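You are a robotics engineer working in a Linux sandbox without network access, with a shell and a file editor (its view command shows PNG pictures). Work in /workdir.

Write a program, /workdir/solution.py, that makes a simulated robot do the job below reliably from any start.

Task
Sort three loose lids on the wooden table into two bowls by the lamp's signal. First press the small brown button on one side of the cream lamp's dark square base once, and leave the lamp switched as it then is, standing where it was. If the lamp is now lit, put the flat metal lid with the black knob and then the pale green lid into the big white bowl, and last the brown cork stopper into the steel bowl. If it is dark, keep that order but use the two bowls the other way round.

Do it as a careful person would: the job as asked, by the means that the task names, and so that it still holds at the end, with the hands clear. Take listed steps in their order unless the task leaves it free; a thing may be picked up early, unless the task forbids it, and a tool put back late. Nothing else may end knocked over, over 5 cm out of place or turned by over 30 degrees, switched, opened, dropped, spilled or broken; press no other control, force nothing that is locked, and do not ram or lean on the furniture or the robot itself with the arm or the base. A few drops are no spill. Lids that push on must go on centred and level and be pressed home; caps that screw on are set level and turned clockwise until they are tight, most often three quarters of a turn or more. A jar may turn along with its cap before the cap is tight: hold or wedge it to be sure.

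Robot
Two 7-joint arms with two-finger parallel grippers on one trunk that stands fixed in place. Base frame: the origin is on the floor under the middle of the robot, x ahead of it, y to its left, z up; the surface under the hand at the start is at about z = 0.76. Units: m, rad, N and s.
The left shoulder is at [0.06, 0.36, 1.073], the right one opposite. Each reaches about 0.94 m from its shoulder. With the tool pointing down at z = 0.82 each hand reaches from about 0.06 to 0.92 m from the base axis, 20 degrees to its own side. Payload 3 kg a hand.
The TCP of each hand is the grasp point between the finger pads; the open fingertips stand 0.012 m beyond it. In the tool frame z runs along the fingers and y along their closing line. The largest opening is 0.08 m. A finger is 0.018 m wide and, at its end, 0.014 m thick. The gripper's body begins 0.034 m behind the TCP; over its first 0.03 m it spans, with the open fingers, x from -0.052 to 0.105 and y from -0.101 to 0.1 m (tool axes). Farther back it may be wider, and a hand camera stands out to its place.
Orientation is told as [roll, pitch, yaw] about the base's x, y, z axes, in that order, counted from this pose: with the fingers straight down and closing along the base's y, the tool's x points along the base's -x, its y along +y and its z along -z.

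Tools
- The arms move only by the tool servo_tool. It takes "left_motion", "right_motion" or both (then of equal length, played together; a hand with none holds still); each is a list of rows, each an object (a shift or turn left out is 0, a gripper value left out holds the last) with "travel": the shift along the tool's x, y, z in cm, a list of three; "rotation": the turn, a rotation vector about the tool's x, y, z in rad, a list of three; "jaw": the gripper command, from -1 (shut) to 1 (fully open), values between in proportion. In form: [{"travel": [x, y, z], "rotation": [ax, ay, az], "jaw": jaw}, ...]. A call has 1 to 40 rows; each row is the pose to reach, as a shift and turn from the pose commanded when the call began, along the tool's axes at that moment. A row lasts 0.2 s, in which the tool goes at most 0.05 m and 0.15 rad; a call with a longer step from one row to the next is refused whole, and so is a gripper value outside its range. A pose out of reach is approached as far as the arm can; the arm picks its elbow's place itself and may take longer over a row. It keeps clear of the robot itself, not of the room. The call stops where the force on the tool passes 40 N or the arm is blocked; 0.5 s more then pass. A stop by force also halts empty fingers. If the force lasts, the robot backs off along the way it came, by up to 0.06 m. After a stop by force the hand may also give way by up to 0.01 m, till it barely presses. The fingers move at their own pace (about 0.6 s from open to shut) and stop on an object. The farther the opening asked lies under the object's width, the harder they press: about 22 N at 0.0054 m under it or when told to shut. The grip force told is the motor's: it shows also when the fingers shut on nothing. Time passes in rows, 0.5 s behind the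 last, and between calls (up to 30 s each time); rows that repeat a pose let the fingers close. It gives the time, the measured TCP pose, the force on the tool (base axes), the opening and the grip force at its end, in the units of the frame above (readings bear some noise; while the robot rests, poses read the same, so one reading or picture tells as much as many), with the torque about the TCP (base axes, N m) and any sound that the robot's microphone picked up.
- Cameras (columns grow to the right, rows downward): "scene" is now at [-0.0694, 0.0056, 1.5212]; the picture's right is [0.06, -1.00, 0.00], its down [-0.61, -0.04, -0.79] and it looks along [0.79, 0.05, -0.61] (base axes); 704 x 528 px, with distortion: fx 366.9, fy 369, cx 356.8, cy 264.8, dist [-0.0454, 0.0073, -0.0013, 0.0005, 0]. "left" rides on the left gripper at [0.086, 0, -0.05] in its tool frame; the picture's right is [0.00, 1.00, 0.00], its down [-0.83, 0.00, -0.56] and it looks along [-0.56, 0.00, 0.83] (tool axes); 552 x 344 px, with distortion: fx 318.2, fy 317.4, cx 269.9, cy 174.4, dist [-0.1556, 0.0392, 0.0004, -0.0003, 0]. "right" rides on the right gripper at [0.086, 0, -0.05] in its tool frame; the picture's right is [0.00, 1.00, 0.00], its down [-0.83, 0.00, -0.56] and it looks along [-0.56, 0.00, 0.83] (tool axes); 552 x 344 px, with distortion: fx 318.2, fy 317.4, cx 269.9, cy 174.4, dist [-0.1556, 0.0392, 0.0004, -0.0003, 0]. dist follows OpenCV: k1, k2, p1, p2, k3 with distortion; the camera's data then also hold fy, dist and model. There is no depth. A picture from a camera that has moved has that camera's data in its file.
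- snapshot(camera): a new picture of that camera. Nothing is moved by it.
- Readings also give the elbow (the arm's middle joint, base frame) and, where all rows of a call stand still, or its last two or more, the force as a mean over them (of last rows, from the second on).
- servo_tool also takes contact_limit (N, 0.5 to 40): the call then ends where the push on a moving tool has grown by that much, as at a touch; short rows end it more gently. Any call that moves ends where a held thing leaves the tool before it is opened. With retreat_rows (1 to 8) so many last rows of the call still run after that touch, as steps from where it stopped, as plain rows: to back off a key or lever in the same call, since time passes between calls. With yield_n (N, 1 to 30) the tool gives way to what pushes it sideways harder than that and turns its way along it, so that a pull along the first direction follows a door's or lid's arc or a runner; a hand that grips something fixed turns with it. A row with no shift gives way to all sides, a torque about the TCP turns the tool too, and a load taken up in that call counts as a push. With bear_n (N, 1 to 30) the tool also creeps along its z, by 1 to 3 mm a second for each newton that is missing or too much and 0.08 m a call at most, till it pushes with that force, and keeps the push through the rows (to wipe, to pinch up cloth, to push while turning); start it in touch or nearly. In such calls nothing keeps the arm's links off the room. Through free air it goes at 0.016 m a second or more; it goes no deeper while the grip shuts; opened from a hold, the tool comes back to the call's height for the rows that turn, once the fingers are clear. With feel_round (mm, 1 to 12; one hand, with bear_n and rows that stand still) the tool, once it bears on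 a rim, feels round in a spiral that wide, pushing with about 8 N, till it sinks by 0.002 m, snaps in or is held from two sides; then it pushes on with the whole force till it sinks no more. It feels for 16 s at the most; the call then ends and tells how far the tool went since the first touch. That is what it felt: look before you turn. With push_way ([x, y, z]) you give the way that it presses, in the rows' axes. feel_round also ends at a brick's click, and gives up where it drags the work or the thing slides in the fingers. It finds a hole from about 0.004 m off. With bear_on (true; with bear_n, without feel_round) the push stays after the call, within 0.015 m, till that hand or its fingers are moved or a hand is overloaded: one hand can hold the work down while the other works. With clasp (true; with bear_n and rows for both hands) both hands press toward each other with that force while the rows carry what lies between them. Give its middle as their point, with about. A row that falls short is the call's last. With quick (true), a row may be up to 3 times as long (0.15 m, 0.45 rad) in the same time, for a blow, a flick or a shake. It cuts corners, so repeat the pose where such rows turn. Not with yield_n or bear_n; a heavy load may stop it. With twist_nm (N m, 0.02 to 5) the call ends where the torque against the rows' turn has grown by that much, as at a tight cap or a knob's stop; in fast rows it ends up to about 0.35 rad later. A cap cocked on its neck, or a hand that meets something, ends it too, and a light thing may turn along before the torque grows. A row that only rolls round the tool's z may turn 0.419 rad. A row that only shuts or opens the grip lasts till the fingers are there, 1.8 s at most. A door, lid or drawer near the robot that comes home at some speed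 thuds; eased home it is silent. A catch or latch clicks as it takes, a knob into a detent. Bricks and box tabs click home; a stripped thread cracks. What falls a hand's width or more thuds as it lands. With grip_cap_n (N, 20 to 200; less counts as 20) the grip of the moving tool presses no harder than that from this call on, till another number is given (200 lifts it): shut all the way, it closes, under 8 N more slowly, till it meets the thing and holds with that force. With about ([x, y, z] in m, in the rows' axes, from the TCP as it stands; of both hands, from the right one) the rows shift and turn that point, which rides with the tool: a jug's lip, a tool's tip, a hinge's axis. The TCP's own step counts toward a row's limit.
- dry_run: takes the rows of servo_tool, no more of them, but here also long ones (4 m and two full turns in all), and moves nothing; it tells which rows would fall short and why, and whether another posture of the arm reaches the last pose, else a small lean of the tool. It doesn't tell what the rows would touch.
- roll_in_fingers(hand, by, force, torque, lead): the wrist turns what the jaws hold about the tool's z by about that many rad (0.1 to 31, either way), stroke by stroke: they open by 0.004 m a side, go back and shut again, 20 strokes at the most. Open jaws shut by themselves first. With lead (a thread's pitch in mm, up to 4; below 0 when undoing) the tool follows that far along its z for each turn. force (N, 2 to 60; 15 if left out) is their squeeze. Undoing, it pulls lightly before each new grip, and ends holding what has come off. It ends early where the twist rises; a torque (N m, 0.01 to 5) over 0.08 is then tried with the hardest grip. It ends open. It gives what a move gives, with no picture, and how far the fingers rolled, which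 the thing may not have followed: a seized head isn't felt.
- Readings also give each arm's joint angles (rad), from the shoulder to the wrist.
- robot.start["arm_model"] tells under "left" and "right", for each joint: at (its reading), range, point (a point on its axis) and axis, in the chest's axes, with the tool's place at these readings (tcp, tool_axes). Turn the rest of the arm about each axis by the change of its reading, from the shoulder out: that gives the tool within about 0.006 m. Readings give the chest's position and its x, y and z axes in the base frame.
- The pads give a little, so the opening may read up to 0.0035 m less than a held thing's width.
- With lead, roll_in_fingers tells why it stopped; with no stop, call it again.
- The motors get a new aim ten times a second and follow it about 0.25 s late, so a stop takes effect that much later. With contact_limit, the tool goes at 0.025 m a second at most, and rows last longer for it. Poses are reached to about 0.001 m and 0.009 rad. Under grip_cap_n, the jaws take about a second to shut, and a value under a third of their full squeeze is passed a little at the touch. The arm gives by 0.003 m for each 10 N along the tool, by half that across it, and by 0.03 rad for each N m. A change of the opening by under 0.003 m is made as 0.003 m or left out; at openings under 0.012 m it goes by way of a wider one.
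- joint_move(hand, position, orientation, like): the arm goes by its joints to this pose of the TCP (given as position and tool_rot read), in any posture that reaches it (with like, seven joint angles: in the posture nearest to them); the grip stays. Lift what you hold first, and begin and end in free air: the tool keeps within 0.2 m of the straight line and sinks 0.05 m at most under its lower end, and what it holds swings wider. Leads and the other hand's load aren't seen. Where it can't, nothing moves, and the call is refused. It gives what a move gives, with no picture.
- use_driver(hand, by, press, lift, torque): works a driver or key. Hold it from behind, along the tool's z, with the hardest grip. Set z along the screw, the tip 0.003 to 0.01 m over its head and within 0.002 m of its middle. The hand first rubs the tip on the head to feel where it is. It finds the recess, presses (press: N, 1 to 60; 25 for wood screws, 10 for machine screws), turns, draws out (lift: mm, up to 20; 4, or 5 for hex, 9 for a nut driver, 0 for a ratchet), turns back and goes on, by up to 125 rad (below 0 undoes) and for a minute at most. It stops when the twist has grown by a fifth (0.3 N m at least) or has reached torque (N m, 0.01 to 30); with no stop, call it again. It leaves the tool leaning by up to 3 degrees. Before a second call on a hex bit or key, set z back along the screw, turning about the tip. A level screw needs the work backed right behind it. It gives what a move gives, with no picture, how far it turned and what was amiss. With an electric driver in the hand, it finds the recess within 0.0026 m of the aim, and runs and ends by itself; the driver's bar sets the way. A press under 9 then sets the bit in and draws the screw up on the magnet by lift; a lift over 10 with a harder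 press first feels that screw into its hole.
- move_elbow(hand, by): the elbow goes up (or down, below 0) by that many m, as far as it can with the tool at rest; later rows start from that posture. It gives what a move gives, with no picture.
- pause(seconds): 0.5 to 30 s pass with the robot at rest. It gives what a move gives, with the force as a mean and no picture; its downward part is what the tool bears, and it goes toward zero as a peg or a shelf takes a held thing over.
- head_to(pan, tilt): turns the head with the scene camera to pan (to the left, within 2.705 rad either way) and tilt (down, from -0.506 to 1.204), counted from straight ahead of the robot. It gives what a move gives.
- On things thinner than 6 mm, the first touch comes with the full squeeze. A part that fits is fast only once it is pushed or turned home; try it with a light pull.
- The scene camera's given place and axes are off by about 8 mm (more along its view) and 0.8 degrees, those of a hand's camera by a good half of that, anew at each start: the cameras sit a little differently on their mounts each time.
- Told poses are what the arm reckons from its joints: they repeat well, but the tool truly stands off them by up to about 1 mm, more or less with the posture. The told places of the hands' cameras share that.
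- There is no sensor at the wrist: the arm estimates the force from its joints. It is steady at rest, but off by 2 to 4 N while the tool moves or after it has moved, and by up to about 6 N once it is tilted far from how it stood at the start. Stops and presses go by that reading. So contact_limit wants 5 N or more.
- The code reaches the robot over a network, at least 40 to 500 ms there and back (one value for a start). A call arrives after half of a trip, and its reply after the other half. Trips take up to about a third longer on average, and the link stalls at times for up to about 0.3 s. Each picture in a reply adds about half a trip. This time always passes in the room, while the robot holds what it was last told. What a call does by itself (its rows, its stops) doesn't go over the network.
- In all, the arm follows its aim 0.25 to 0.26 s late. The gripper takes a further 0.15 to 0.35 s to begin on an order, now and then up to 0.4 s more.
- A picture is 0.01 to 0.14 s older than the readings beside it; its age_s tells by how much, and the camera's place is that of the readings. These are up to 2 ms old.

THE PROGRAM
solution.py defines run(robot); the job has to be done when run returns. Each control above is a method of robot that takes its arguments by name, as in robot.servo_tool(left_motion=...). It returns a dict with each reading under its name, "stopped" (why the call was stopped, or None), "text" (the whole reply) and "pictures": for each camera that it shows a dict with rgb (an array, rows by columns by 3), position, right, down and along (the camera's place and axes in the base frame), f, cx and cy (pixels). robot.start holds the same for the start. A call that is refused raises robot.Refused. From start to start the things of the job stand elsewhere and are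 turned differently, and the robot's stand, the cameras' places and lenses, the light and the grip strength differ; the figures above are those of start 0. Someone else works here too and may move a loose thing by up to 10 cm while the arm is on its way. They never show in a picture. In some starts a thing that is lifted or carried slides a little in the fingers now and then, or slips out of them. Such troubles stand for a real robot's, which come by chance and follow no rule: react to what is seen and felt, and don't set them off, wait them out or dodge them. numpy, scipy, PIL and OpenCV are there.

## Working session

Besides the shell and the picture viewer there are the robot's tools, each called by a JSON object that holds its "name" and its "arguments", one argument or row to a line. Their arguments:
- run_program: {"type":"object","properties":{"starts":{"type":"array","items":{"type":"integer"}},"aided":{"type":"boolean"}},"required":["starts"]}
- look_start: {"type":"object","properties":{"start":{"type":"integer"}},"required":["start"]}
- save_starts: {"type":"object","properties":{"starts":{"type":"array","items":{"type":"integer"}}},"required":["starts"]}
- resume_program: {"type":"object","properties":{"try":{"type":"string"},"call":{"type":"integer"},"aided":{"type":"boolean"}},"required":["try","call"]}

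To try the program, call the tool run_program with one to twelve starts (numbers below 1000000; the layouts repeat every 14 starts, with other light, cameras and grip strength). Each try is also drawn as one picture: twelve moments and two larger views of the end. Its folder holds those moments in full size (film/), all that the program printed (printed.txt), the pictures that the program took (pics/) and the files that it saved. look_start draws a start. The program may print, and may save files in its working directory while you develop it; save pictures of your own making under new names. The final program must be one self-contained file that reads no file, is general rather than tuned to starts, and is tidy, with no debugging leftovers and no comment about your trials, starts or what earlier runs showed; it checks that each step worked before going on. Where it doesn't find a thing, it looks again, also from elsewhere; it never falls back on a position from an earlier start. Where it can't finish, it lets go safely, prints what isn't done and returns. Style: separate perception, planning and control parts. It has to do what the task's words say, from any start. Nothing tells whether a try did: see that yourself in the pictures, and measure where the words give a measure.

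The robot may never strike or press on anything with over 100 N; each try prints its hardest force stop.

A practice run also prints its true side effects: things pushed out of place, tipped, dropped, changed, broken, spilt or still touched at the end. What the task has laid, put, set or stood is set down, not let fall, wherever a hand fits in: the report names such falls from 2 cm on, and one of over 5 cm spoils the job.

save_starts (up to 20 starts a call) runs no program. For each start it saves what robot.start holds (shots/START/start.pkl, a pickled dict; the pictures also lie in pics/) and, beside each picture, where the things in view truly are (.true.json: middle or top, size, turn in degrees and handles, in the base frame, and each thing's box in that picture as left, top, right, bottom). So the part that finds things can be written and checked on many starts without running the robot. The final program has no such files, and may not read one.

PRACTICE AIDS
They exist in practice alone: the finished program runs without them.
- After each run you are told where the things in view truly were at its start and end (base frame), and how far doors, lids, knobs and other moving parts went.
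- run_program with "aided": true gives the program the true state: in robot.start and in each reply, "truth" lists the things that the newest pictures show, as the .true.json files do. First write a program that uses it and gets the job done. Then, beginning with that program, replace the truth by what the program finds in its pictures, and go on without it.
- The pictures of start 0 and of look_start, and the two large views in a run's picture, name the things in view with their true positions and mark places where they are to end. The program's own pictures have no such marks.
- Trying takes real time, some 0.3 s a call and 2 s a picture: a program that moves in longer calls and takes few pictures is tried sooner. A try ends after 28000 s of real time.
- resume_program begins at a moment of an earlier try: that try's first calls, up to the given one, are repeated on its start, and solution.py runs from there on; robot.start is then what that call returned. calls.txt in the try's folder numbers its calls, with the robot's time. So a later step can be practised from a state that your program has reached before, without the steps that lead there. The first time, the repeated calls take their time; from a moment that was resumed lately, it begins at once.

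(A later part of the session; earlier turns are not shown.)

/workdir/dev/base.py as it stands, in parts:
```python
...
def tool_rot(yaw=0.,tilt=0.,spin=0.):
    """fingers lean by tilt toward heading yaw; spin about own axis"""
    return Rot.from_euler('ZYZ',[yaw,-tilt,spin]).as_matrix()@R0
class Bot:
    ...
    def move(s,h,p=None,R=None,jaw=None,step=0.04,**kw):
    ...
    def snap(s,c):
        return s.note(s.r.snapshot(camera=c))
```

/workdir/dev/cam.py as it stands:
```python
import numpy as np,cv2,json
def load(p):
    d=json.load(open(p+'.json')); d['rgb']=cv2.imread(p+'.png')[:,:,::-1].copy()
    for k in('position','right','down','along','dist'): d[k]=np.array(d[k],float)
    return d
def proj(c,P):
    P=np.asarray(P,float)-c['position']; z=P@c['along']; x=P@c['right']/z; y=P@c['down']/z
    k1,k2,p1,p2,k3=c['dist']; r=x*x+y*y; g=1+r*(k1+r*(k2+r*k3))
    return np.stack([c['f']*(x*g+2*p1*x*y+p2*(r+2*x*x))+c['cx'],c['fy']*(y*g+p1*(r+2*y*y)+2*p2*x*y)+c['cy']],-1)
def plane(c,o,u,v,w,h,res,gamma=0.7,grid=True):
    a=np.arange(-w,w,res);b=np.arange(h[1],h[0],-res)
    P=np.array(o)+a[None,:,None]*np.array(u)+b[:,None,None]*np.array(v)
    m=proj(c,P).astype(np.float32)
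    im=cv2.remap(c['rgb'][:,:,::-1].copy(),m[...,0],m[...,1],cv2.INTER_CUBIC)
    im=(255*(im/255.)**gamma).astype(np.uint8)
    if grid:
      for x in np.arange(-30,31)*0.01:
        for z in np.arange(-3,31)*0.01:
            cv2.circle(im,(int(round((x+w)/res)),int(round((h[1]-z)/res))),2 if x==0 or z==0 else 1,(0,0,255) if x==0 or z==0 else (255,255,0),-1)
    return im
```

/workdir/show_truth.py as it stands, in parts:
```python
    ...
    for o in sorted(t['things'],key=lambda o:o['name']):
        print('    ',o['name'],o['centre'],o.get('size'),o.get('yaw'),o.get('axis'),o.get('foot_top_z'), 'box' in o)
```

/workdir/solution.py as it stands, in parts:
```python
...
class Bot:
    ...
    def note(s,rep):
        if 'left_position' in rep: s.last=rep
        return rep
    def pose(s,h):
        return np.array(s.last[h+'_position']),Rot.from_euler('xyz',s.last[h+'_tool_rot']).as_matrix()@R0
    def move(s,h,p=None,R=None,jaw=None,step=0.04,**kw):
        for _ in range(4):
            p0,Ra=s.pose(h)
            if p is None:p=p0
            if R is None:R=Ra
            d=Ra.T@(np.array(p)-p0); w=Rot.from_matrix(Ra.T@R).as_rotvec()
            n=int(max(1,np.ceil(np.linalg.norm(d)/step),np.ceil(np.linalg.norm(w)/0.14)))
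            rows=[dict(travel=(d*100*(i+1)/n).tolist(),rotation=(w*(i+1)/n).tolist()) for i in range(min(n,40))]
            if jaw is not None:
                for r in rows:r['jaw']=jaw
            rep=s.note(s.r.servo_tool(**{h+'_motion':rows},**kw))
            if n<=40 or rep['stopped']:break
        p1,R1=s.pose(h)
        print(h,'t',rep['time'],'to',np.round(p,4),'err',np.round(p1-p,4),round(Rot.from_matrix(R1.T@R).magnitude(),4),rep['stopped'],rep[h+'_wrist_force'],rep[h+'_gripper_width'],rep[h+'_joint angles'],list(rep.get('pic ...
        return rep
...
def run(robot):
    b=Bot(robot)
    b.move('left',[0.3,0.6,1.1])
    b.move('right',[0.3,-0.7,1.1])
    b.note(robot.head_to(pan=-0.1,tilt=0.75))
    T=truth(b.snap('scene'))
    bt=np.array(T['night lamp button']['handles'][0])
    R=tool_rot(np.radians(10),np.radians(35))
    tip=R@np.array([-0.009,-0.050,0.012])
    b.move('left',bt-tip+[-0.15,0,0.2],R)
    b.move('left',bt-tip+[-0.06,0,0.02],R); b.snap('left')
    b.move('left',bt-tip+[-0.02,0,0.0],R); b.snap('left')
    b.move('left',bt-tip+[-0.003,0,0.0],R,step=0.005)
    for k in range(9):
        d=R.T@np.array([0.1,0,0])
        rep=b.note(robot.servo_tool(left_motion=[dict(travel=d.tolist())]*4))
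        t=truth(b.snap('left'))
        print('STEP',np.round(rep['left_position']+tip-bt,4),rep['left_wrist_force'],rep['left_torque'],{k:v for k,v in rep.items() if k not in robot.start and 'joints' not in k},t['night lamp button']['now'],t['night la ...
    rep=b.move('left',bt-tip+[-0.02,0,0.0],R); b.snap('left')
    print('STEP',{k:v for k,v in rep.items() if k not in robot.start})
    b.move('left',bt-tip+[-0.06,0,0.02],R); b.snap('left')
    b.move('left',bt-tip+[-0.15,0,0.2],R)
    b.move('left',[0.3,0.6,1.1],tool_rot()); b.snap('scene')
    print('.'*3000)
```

View /workdir/pics/z.png

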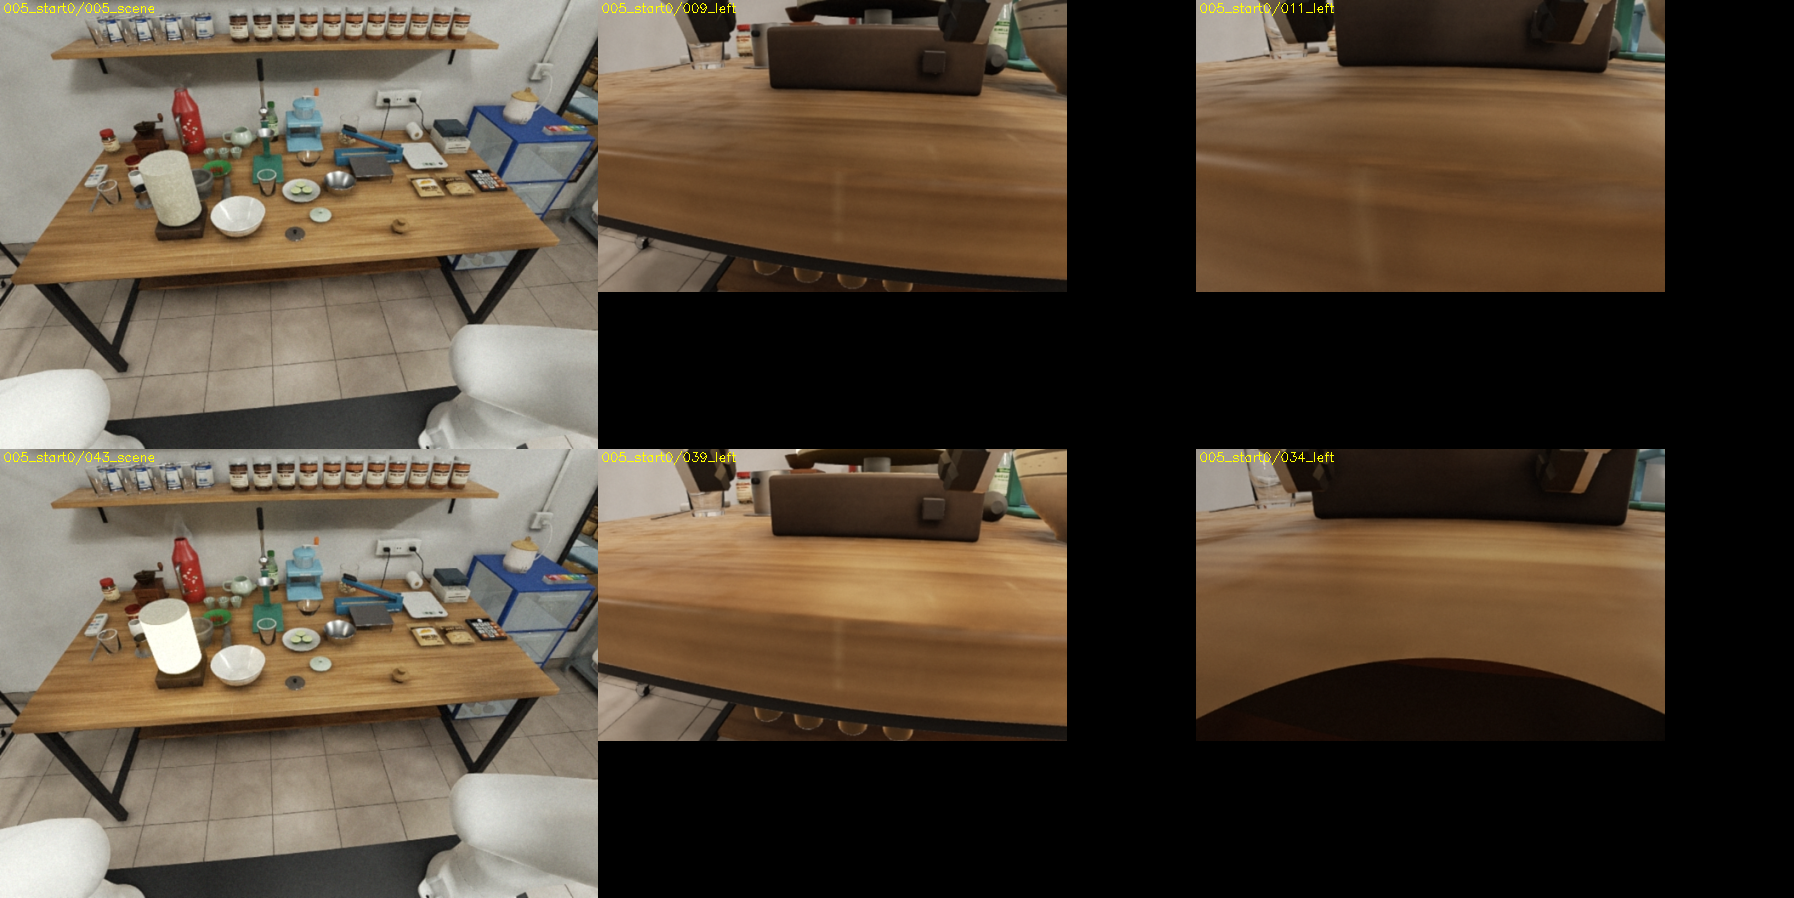

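```bash
cd /workdir; cat >> dev/base.py <<'E'
def truth(rep):
    t=rep['truth']; t=t if isinstance(t,list) else t['things']
    return {o['name']:o for o in t}
E
cat dev/base.py > solution.py; cat >> solution.py <<'E'
import builtins
LOG=open('log.txt','w')
def print(*a): builtins.print(*a,file=LOG,flush=True)
def run(robot):
    b=Bot(robot)
    b.move('left',[0.42,0.2,1.1])
    b.move('right',[0.42,-0.17,1.02])
    b.move('left',[0.42,0.08,1.12],tool_rot(-np.pi/2,np.radians(56)));b.snap('left')
    b.move('right',None,tool_rot(0,0,np.pi/2));b.snap('left')
    b.move('right',None,tool_rot(0,0,np.pi-0.001));b.snap('left')
    b.move('right',None,tool_rot(0,0,1))
    b.move('right',None,tool_rot(0,0,-np.pi/2));b.snap('left')
    b.move('left',[0.42,0.2,1.1],tool_rot())
    b.move('right',[0.74,-0.66,0.92],tool_rot(0,0,1))
    def probe(tilt,spin):
        R=tool_rot(0,np.radians(tilt),np.radians(spin))
        b.move('right',[0.74,-0.66,0.90],R,jaw=-1)
        pts=np.array([[x,y,-0.034] for x in(-0.052,0.105) for y in (-.1,.1)]+[[x,y,0.012] for x in(-0.009,0.009) for y in (-.014,.014)])
        low=-(pts@R.T)[:,2].min()
        b.move('right',[0.74,-0.66,0.76+low+0.005],R)
        rep=b.move('right',[0.74,-0.66,0.765],R,step=0.002,contact_limit=6)
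        print('PROBE',tilt,spin,'dir',np.round(-R[2],4).tolist(),'box',round(low,4),'got',round(rep['right_position'][2]-0.76,4),rep['stopped'])
    for t,s in ((40,90),(60,90),(60,130),(65,165),(65,195),(60,60),(60,30),(60,0),(50,0),(60,-30),(60,-90)): probe(t,s)
    b.move('right',[0.74,-0.66,0.92])
E
```

```text
(no output)
```

{"name": "run_program", "arguments": {
  "starts": [0],
  "aided": true
}}

```text
start 0: the program ran to its end; ended at 125 s after 47 calls; force stops 1, the hardest at 40 N; side effects: none; picture: runs/006_start0/film.png
truly, at the start (base frame, m): night lamp button middle [0.692, 0.29, 0.782], slid to -0.0 (shut 0.0, open 0.002); phin lid middle [0.688, -0.057, 0.769], turned 82.0 degrees; noodle bowl middle [0.738, 0.13, 0.796], turned -95.0 degrees; teapot lid middle [0.772, -0.156, 0.777], turned -96.0 degrees; flask cork middle [0.67, -0.419, 0.785], turned -96.0 degrees; steel weighing bowl middle [0.92, -0.25, 0.786], turned 3.0 degrees; rechargeable night lamp middle [0.77, 0.33, 0.887], turned -90.0 degrees
truly, at the end (base frame, m): phin lid middle [0.688, -0.057, 0.769], turned 82.0 degrees; noodle bowl middle [0.738, 0.13, 0.796], turned -95.0 degrees; teapot lid middle [0.772, -0.156, 0.777], turned -96.0 degrees; flask cork middle [0.67, -0.419, 0.785], turned -96.0 degrees; steel weighing bowl middle [0.92, -0.25, 0.786], turned 3.0 degrees; unsealed mango bag middle [0.921, -0.61, 0.772], turned -90.0 degrees; unsealed cashew bag middle [0.921, -0.74, 0.772], turned -90.0 degrees; calculator clear key middle [0.872, -0.846, 0.777], slid to -0.0 (shut 0.0, open 0.002); calculator one key middle [0.898, -0.846, 0.777], slid to -0.0 (shut 0.0, open 0.002); calculator zero key middle [0.872, -0.872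, 0.777], slid to -0.0 (shut 0.0, open 0.002); calculator four key middle [0.924, -0.846, 0.777], slid to -0.0 (shut 0.0, open 0.002); calculator two key middle [0.898, -0.872, 0.777], slid to -0.0 (shut 0.0, open 0.002); calculator equals key middle [0.872, -0.898, 0.777], slid to -0.0 (shut 0.0, open 0.002); calculator seven key middle [0.95, -0.846, 0.777], slid to -0.0 (shut 0.0, open 0.002); calculator five key middle [0.924, -0.872, 0.777], slid to -0.0 (shut 0.0, open 0.002); calculator three key middle [0.898, -0.898, 0.777], slid to -0.0 (shut 0.0, open 0.002)
truly, parts that move: night lamp button slides from 0 (shut) to 2 (open) mm: -0 at the start, -0 to -0 on the way, -0 at the end; calculator clear key slides from 0 (shut) to 2 (open) mm: -0 at the start, -0 to -0 on the way, -0 at the end; calculator one key slides from 0 (shut) to 2 (open) mm: -0 at the start, -0 to -0 on the way, -0 at the end; calculator zero key slides from 0 (shut) to 2 (open) mm: -0 at the start, -0 to -0 on the way, -0 at the end; calculator four key slides from 0 (shut) to 2 (open) mm: -0 at the start, -0 to -0 on the way, -0 at the end; calculator two key slides from 0 (shut) to 2 (open) mm: -0 at the start, -0 to -0 on the way, -0 at the end; calculator equals key slides from 0 (shut) to 2 (open) mm: -0 at the start, -0 to -0 on the way, -0 at the end; calculator five key slides from 0 (shut) to 2 (open) mm: -0 at the start, -0 to -0 on the way, -0 at the end
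```

```bash
cd /workdir; R=runs/006_start0; grep PROBE $R/log.txt | cut -c1-120; cd dev; python3 -c "
from cam import *
import glob
fs=sorted(glob.glob('../$R/pics/*left.png'))[1:]
ims=[plane(load(f[:-4]),[0.42,-0.17,1.02],[-1,0,0],[0,0,1],0.13,(-0.025,0.19),0.0004) for f in fs]
cv2.imwrite('../pics/z.png',np.vstack([np.hstack(ims[:2]),np.hstack(ims[2:])]))
"
```

```text
PROBE 40 90 dir [0.0, 0.6428, 0.766] box 0.0382 got 0.0321 stopped in row 6 (right hand): the force on the tool passed i
PROBE 60 90 dir [0.0, 0.866, 0.5] box 0.0696 got 0.0656 stopped in row 7 (right hand): the force on the tool changed by 
PROBE 60 130 dir [-0.5567, 0.6634, 0.5] box 0.0783 got 0.052 stopped in row 19 (right hand): the force on the tool chang
PROBE 65 165 dir [-0.8754, 0.2346, 0.4226] box 0.0546 got 0.03 stopped in row 18 (right hand): the force on the tool cha
PROBE 65 195 dir [-0.8754, -0.2346, 0.4226] box 0.0546 got 0.0299 stopped in row 18 (right hand): the force on the tool 
PROBE 60 60 dir [0.433, 0.75, 0.5] box 0.1035 got 0.0587 stopped in row 28 (right hand): the force on the tool changed b
PROBE 60 30 dir [0.75, 0.433, 0.5] box 0.1051 got 0.0516 stopped in row 33 (right hand): the force on the tool changed b
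PROBE 60 0 dir [0.866, -0.0, 0.5] box 0.0739 got 0.0604 stopped in row 12 (right hand): the force on the tool changed by
PROBE 50 0 dir [0.766, -0.0, 0.6428] box 0.0586 got 0.0414 stopped in row 14 (right hand): the force on the tool changed
PROBE 60 -30 dir [0.75, -0.433, 0.5] box 0.1051 got 0.0518 stopped in row 32 (right hand): the force on the tool changed
PROBE 60 -90 dir [0.0, -0.866, 0.5] box 0.0696 got 0.0661 stopped in row 7 (right hand): the force on the tool changed b
```

View /workdir/pics/z.png

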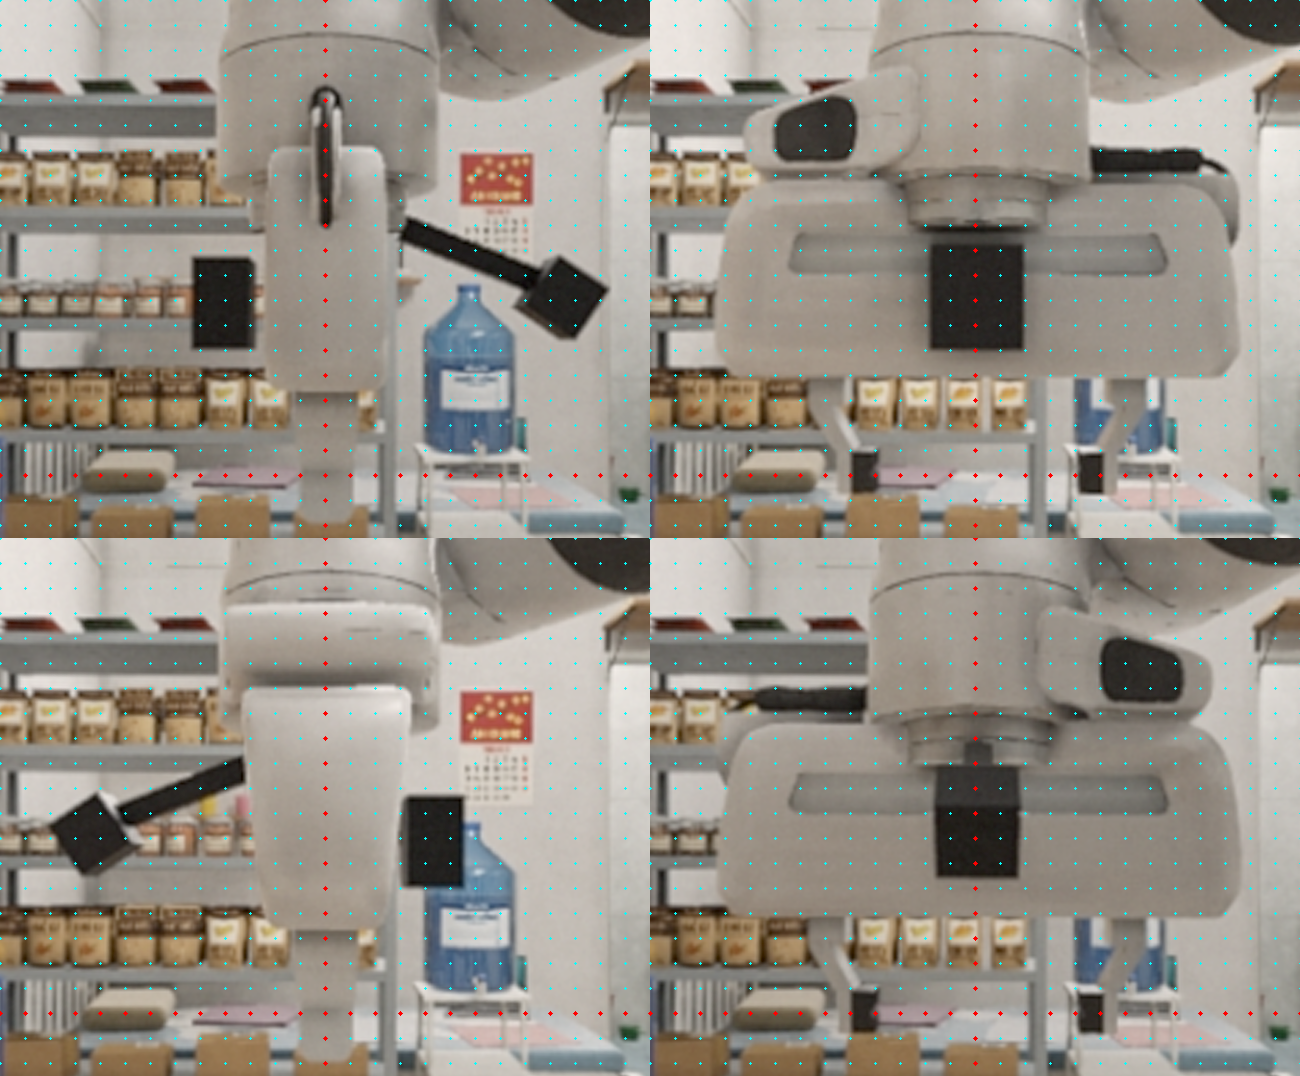

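```bash
cd /workdir; cat > dev/aided.py <<'E'
import builtins, pickle, itertools
from dataclasses import dataclass, replace
import numpy as np, cv2
from scipy.spatial.transform import Rotation as Rot
LOG=open('log.txt','w')
def print(*a): builtins.print(*a,file=LOG,flush=True)
TABLE=0.76
DOWN=np.diag([-1.,1.,-1.]); UP=np.array([0,0,1.])
SIDE={'left':1,'right':-1}
def shoulder(h): return np.array([0.06,0.36*SIDE[h],1.073])
@dataclass
class Pose:
    at: np.ndarray
    yaw: float=0.
    lean: tuple=(0.,0.)
    @property
    def axes(s): return (Rot.from_rotvec([s.lean[1],-s.lean[0],0])*Rot.from_rotvec([0,0,s.yaw])).as_matrix()@DOWN
    def shifted(s,d): return replace(s,at=np.asarray(s.at)+d)
    def at_height(s,z): return replace(s,at=np.array([s.at[0],s.at[1],z]))
    def vec(s): return np.r_[s.at,s.yaw,s.lean]
def unit(a): return np.array([np.cos(a),np.sin(a)])
def bearing(h,p): d=np.asarray(p)[:2]-shoulder(h)[:2]; return np.arctan2(d[1],d[0])
def wrist(h,pose):
    z=pose.axes[:,2]; top=pose.at-0.207*z; out=top-shoulder(h); out-=z*(out@z)
    return top-0.088*out/np.linalg.norm(out)
def stretch(h,pose): return np.linalg.norm(wrist(h,pose)-shoulder(h))
def box(lo,hi,step=0.012):
    return np.array(list(itertools.product(*[np.linspace(a,b,int(np.ceil((b-a)/step))+1) for a,b in zip(lo,hi)])))
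HAND=np.vstack([box((-.02,-.1,-.034),(.02,.1,-.034),0.008),box((-.026,-.1,-.11),(.026,.1,-.06),.03),box((-.052,-.017,-.045),(-.02,.017,-.045),.008),box((.076,-.013,-.058),(.11,.013,-.046))])
BOWL={'noodle bowl':(0.09,0.071,0.04,0.007),'steel weighing bowl':(0.062,0.051,0.035,0.004)}
LID={'phin lid':(0.035,0.018,0.008,0.013),'teapot lid':(0.039,0.035,0.0195,0.018),'flask cork':(0.03,0.05,0.036,0.026)}
def clearance(pose,T,skip):
    P=pose.at+HAND@pose.axes.T; z=P[:,2]-TABLE; best=z.min()
    for n,o in T.items():
        if n==skip: continue
        r=np.linalg.norm(P[:,:2]-o['centre'][:2],axis=1)
        if n in BOWL:
            R,H,r0,_=BOWL[n]; a=np.array([r0+.01,0]); e=np.array([R-.003,H])-a; q=np.c_[r,z]-a
            d=np.linalg.norm(q-np.clip(q@e/(e@e),0,1)[:,None]*e,axis=1)-0.001
        elif n in LID or 'rechargeable' in n:
            R,H=LID[n][:2] if n in LID else (0.075,0.255)
            d=np.hypot(np.maximum(r-R,0),np.maximum(z-H,0))
        else: continue
        best=min(best,d.min())
    return best
def tip_drop(lean): return 0.012*np.cos(lean)+0.009*np.sin(lean)
def plan(name,bowl,T):
    best=None
    src=np.array(T[name]['centre'][:2]); dst=np.array(T[bowl]['centre'][:2])
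    floor=BOWL[bowl][3]+(0.012 if name=='teapot lid' else 0)
    for h in SIDE:
        for lean in np.radians([0,8,16,24,30,36,42]):
            z=TABLE+LID[name][2]+tip_drop(lean)
            for spin in np.radians(np.arange(-90,181,15) if lean<0.2 else [0,180] if lean<0.3 else [180])*-SIDE[h]:
                mk=lambda p,z:Pose(np.r_[p,z],bearing(h,p)+spin,lean*unit(bearing(h,p)))
                g=mk(src,z); p=mk(dst,z+floor)
                if max(stretch(h,g),stretch(h,p))>0.712: continue
                cg=clearance(g,T,name)
                if cg<0.004: continue
                gap=0.04
                while gap>0 and clearance(p.shifted(UP*(gap-0.002)),T,name)>0.004: gap-=0.002
                cost=gap*50+lean+abs(spin)*0.1+max(0,0.025-cg)*40+(h=='left')*0.15
                if best is None or cost<best[0]: best=(cost,h,g,p.shifted(UP*gap),gap,cg)
    print('plan',name,best)
    return best[1:5]
class Bot:
    def __init__(s,robot): s.r=robot; s.last=robot.start; s.T={}; s.shots=[]; s.tr(robot.start)
    def tr(s,rep):
        t=rep['truth']; t=t if isinstance(t,list) else t['things']
        for o in t:
            old=s.T.get(o['name'])
            if old and np.linalg.norm(np.subtract(old['centre'],o['centre']))>0.002: print('   moved',o['name'],old['centre'],'->',o['centre'],'tilt',o.get('tilt'),o.get('foot_top_z'))
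            s.T[o['name']]=o
        return t
    def note(s,rep):
        if 'left_position' in rep: s.last=rep
        if rep.get('heard'): print('   HEARD',rep['heard'])
        return rep
    def raw(s,h): return np.array(s.last[h+'_position']),Rot.from_euler('xyz',s.last[h+'_tool_rot']).as_matrix()@DOWN
    def pose(s,h):
        p,R=s.raw(h); z=R[:,2]; n=np.hypot(z[0],z[1]); lean=z[:2]*np.arctan2(n,-z[2])/max(n,1e-9)
        f=Pose(p,0,lean).axes.T@R; yaw=-np.arctan2(f[1,0],f[0,0])
        g=bearing(h,p)+SIDE[h]*s.last[h+'_joint angles'][6]
        return Pose(p,yaw+2*np.pi*np.round((g-yaw)/2/np.pi),lean)
    def move(s,h,*way,jaw=None,step=0.04,**kw):
        cur=s.pose(h); poses=[]
        for w in way:
            a,b=cur.vec(),w.vec(); d=b-a
            n=int(max(1,np.ceil(np.linalg.norm(d[:3])/step),np.ceil(np.linalg.norm(d[3:])/0.125)))
            poses+=[Pose(v[:3],v[3],v[4:]) for v in (a+d*(i+1)/n for i in range(n))]; cur=w
        for k in range(0,len(poses),40):
            p0,Ra=s.raw(h)
            rows=[dict(travel=(Ra.T@(q.at-p0)*100).tolist(),rotation=Rot.from_matrix(Ra.T@q.axes).as_rotvec().tolist(),**({} if jaw is None else {'jaw':jaw})) for q in poses[k:k+40]]
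            rep=s.note(s.r.servo_tool(**{h+'_motion':rows},**kw))
            if rep['stopped']:break
        e=s.pose(h).vec()-cur.vec()
        print(h,'t',rep['time'],'to',np.round(cur.vec(),3).tolist(),'err',np.round(e[:3]*1000,1).tolist(),round(np.linalg.norm(e[3:]),3),rep[h+'_wrist_force'],rep[h+'_gripper_width'],rep[h+'_finger_force'],(rep['stopped'] or '')[:130])
        return rep
    def jaw(s,h,j,**kw):
        rep=s.note(s.r.servo_tool(**{h+'_motion':[{'jaw':j}]*2},**kw)); print(h,'jaw',round(j,2),rep[h+'_gripper_width'],rep[h+'_finger_force'],rep['stopped']); return rep
    def snap(s,c,tag):
        rep=s.r.snapshot(camera=c); t=s.tr(rep)
        s.shots.append(dict(tag=tag,cam=c,pic=rep['pictures'][c],truth=t,all=dict(s.T),read={k:v for k,v in s.last.items() if k not in('pictures','truth','text')}))
PARK={h:Pose(np.array([0.3,0.62*SIDE[h],1.1])) for h in SIDE}
def run(robot):
    b=Bot(robot)
    try: job(b,robot)
    finally: pickle.dump(b.shots,open('shots.pkl','wb'))
def job(b,robot):
    T=b.T
    for h in SIDE: b.move(h,PARK[h]); b.snap(h,'park')
    b.note(robot.head_to(pan=-0.1,tilt=0.72)); b.snap('scene','survey')
    b.move('right',Pose(np.array([0.55,-0.3,1.08]))); b.snap('right','over'); b.move('right',PARK['right'])
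    bt=np.array(T['night lamp button']['handles'][0])
    b.move('left',Pose(bt+[-0.15,0.04,0.3])); b.snap('left','over')
    b.move('left',Pose(bt+[-0.11,0.04,0.10],0,(0.45,0))); b.snap('left','lamp1')
    bt=np.array(T['night lamp button']['handles'][0])
    a=np.radians(10); P=Pose(bt,a,np.radians(34)*unit(a)); P=P.shifted(-P.axes@[-0.009,-0.050,0.012])
    b.move('left',P.shifted([-0.05,0,0.035])); b.snap('left','lamp2')
    b.move('left',P.shifted([-0.02,0,0.0]),P.shifted([-0.006,0,0.0]),step=0.01)
    for k in range(12):
        rep=b.note(robot.servo_tool(left_motion=[dict(travel=(P.axes.T@[0.15,0,0]).tolist())]))
        print('step',np.round((rep['left_position']-P.at)*1000,1).tolist(),rep['left_wrist_force'])
        if rep.get('heard'): break
    b.move('left',P.shifted([-0.02,0,0.0]),P.shifted([-0.05,0,0.035]),step=0.02); b.snap('left','lamp3')
    b.move('left',Pose(bt+[-0.17,0.04,0.2]),PARK['left']); b.snap('scene','lit')
    for name,bowl in (('phin lid','noodle bowl'),('teapot lid','noodle bowl'),('flask cork','steel weighing bowl')):
      for attempt in range(4):
        h,g,p,gap=plan(name,bowl,T); c0=np.array(T[name]['centre'])
        b.move(h,g.at_height(1.05),g.at_height(TABLE+0.2),jaw=1); b.snap(h,'high '+name)
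        if np.linalg.norm(T[name]['centre']-c0)<0.003:
            b.move(h,g.shifted(UP*0.08)); b.snap(h,'low '+name)
        if np.linalg.norm(T[name]['centre']-c0)>0.003: b.move(h,g.at_height(1.05),PARK[h]); continue
        j=(LID[name][3]+0.022)/0.04-1
        b.move(h,g.shifted(UP*0.02),jaw=j,step=0.02); b.snap(h,'near '+name)
        b.move(h,g,step=0.004,contact_limit=7)
        rep=b.jaw(h,-1)
        z=g.at[2]+0.11
        ok=lambda r:r[h+'_gripper_width']>0.004 and not r['stopped']
        if ok(rep): rep=b.move(h,g.at_height(z),step=0.02); b.snap(h,'lift '+name)
        if ok(rep): rep=b.move(h,p.at_height(z),step=0.03); b.snap(h,'hover '+name)
        if ok(rep):
            p.at[:2]=T[bowl]['centre'][:2]
            rep=b.move(h,p.at_height(z),p.shifted(UP*0.02),step=0.02)
        done=False
        if ok(rep):
            rep=b.move(h,p,step=0.002,contact_limit=6); b.snap(h,'set '+name); done=True
            b.jaw(h,(LID[name][3]+0.014)/0.04-1)
        q=b.pose(h)
        b.move(h,q.shifted(UP*0.05),step=0.02)
        b.move(h,q.at_height(TABLE+0.22),jaw=1); b.snap(h,('check ' if done else 'lost ')+name)
        b.move(h,q.at_height(1.1),PARK[h]); b.snap('scene','after '+name)
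        print('RESULT',name,done,T[name]['centre'],T[name]['tilt'])
        if np.linalg.norm(np.subtract(T[name]['centre'],T[bowl]['centre'])[:2])<0.05 or T[name]['tilt']>20: break
E
cp dev/aided.py solution.py
```

```text
(no output)
```

{"name": "run_program", "arguments": {
  "starts": [0,1],
  "aided": true
}}

```text
start 0: the program ran to its end; ended at 157 s after 88 calls; force stops 0; side effects: none; picture: runs/007_start0/film.png
truly, at the start (base frame, m): night lamp button middle [0.692, 0.29, 0.782], slid to -0.0 (shut 0.0, open 0.002); phin lid middle [0.688, -0.057, 0.769], turned 82.0 degrees; noodle bowl middle [0.738, 0.13, 0.796], turned -95.0 degrees; teapot lid middle [0.772, -0.156, 0.777], turned -96.0 degrees; flask cork middle [0.67, -0.419, 0.785], turned -96.0 degrees; steel weighing bowl middle [0.92, -0.25, 0.786], turned 3.0 degrees; rechargeable night lamp middle [0.77, 0.33, 0.887], turned -90.0 degrees
truly, at the end (base frame, m): phin lid middle [0.737, 0.13, 0.773], turned 97.0 degrees; noodle bowl middle [0.738, 0.13, 0.796], turned -95.0 degrees; teapot lid middle [0.739, 0.128, 0.799], turned -76.0 degrees; flask cork middle [0.921, -0.251, 0.789], turned -83.0 degrees; steel weighing bowl middle [0.92, -0.25, 0.786], turned 3.0 degrees; sealer arm middle [1.112, -0.404, 0.883], turned to -0.0 degrees (shut 0.0, open 20.0); lime half middle [0.907, -0.123, 0.774], turned -11.0 degrees; lime half middle [0.946, -0.1, 0.774], turned 10.0 degrees; lime saucer middle [0.92, -0.1, 0.768], turned -10.0 degrees; lime half middle [0.907, -0.077, 0.774], turned -9.0 degrees; citrus press lever middle [1.152, 0.03, 1.071], turned to 0.0 degrees (shut 0.0, open 80.0); dessert bowl middle [1.12, -0.15, 0.783],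 turned 0.0 degrees; impulse bag sealer middle [1.054, -0.42, 0.801], turned -90.0 degrees; juice glass middle [0.91, 0.03, 0.81], turned 11.0 degrees; ice shaver crank middle [1.32, -0.189, 0.998], turned to -0.0 degrees (shut 0.0, open 360.0); shrimp salt jar middle [1.292, -0.25, 1.275], turned -83.0 degrees
truly, parts that move: night lamp button slides from 0 (shut) to 2 (open) mm: -0 at the start, -0 to 1.8 on the way, -0 at the end; citrus press lever turns from 0 (shut) to 80 (open) degrees: 0 at the start, 0 to 0 on the way, 0 at the end; sealer arm turns from 0 (shut) to 20 (open) degrees: -0 at the start, -0 to -0 on the way, -0 at the end; ice shaver crank turns from 0 (shut) to 360 (open) degrees: -0 at the start, -0 to -0 on the way, -0 at the end

start 1: the program ran to its end; ended at 173 s after 88 calls; force stops 0; side effects: none; picture: runs/007_start1/film.png
truly, at the start (base frame, m): night lamp button middle [0.692, 0.39, 0.782], slid to -0.0 (shut 0.0, open 0.002); phin lid middle [0.617, -0.014, 0.769], turned 64.0 degrees; noodle bowl middle [0.77, 0.22, 0.796], turned 0.0 degrees; teapot lid middle [0.735, -0.051, 0.777], turned 62.0 degrees; flask cork middle [0.667, -0.382, 0.785], turned 111.0 degrees; steel weighing bowl middle [0.92, -0.15, 0.786], turned 3.0 degrees; rechargeable night lamp middle [0.77, 0.43, 0.887], turned -90.0 degrees
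truly, at the end (base frame, m): phin lid middle [0.77, 0.221, 0.773], turned 87.0 degrees; noodle bowl middle [0.77, 0.22, 0.796], turned 0.0 degrees; teapot lid middle [0.77, 0.22, 0.799], turned 82.0 degrees; flask cork middle [0.92, -0.15, 0.789], turned 127.0 degrees; steel weighing bowl middle [0.92, -0.15, 0.786], turned 3.0 degrees
truly, parts that move: night lamp button slides from 0 (shut) to 2 (open) mm: -0 at the start, -0 to 0.9 on the way, -0 at the end; citrus press lever turns from 0 (shut) to 80 (open) degrees: 0 at the start, 0 to 0 on the way, 0 at the end; calculator clear key slides from 0 (shut) to 2 (open) mm: -0 at the start, -0 to -0 on the way, -0 at the end; calculator one key slides from 0 (shut) to 2 (open) mm: -0 at the start, -0 to -0 on the way, -0 at the end; sealer arm turns from 0 (shut) to 20 (open) degrees: -0 at the start, -0 to -0 on the way, -0 at the end; ice shaver crank turns from 0 (shut) to 360 (open) degrees: -0 at the start, -0 to -0 on the way, -0 at the end
```

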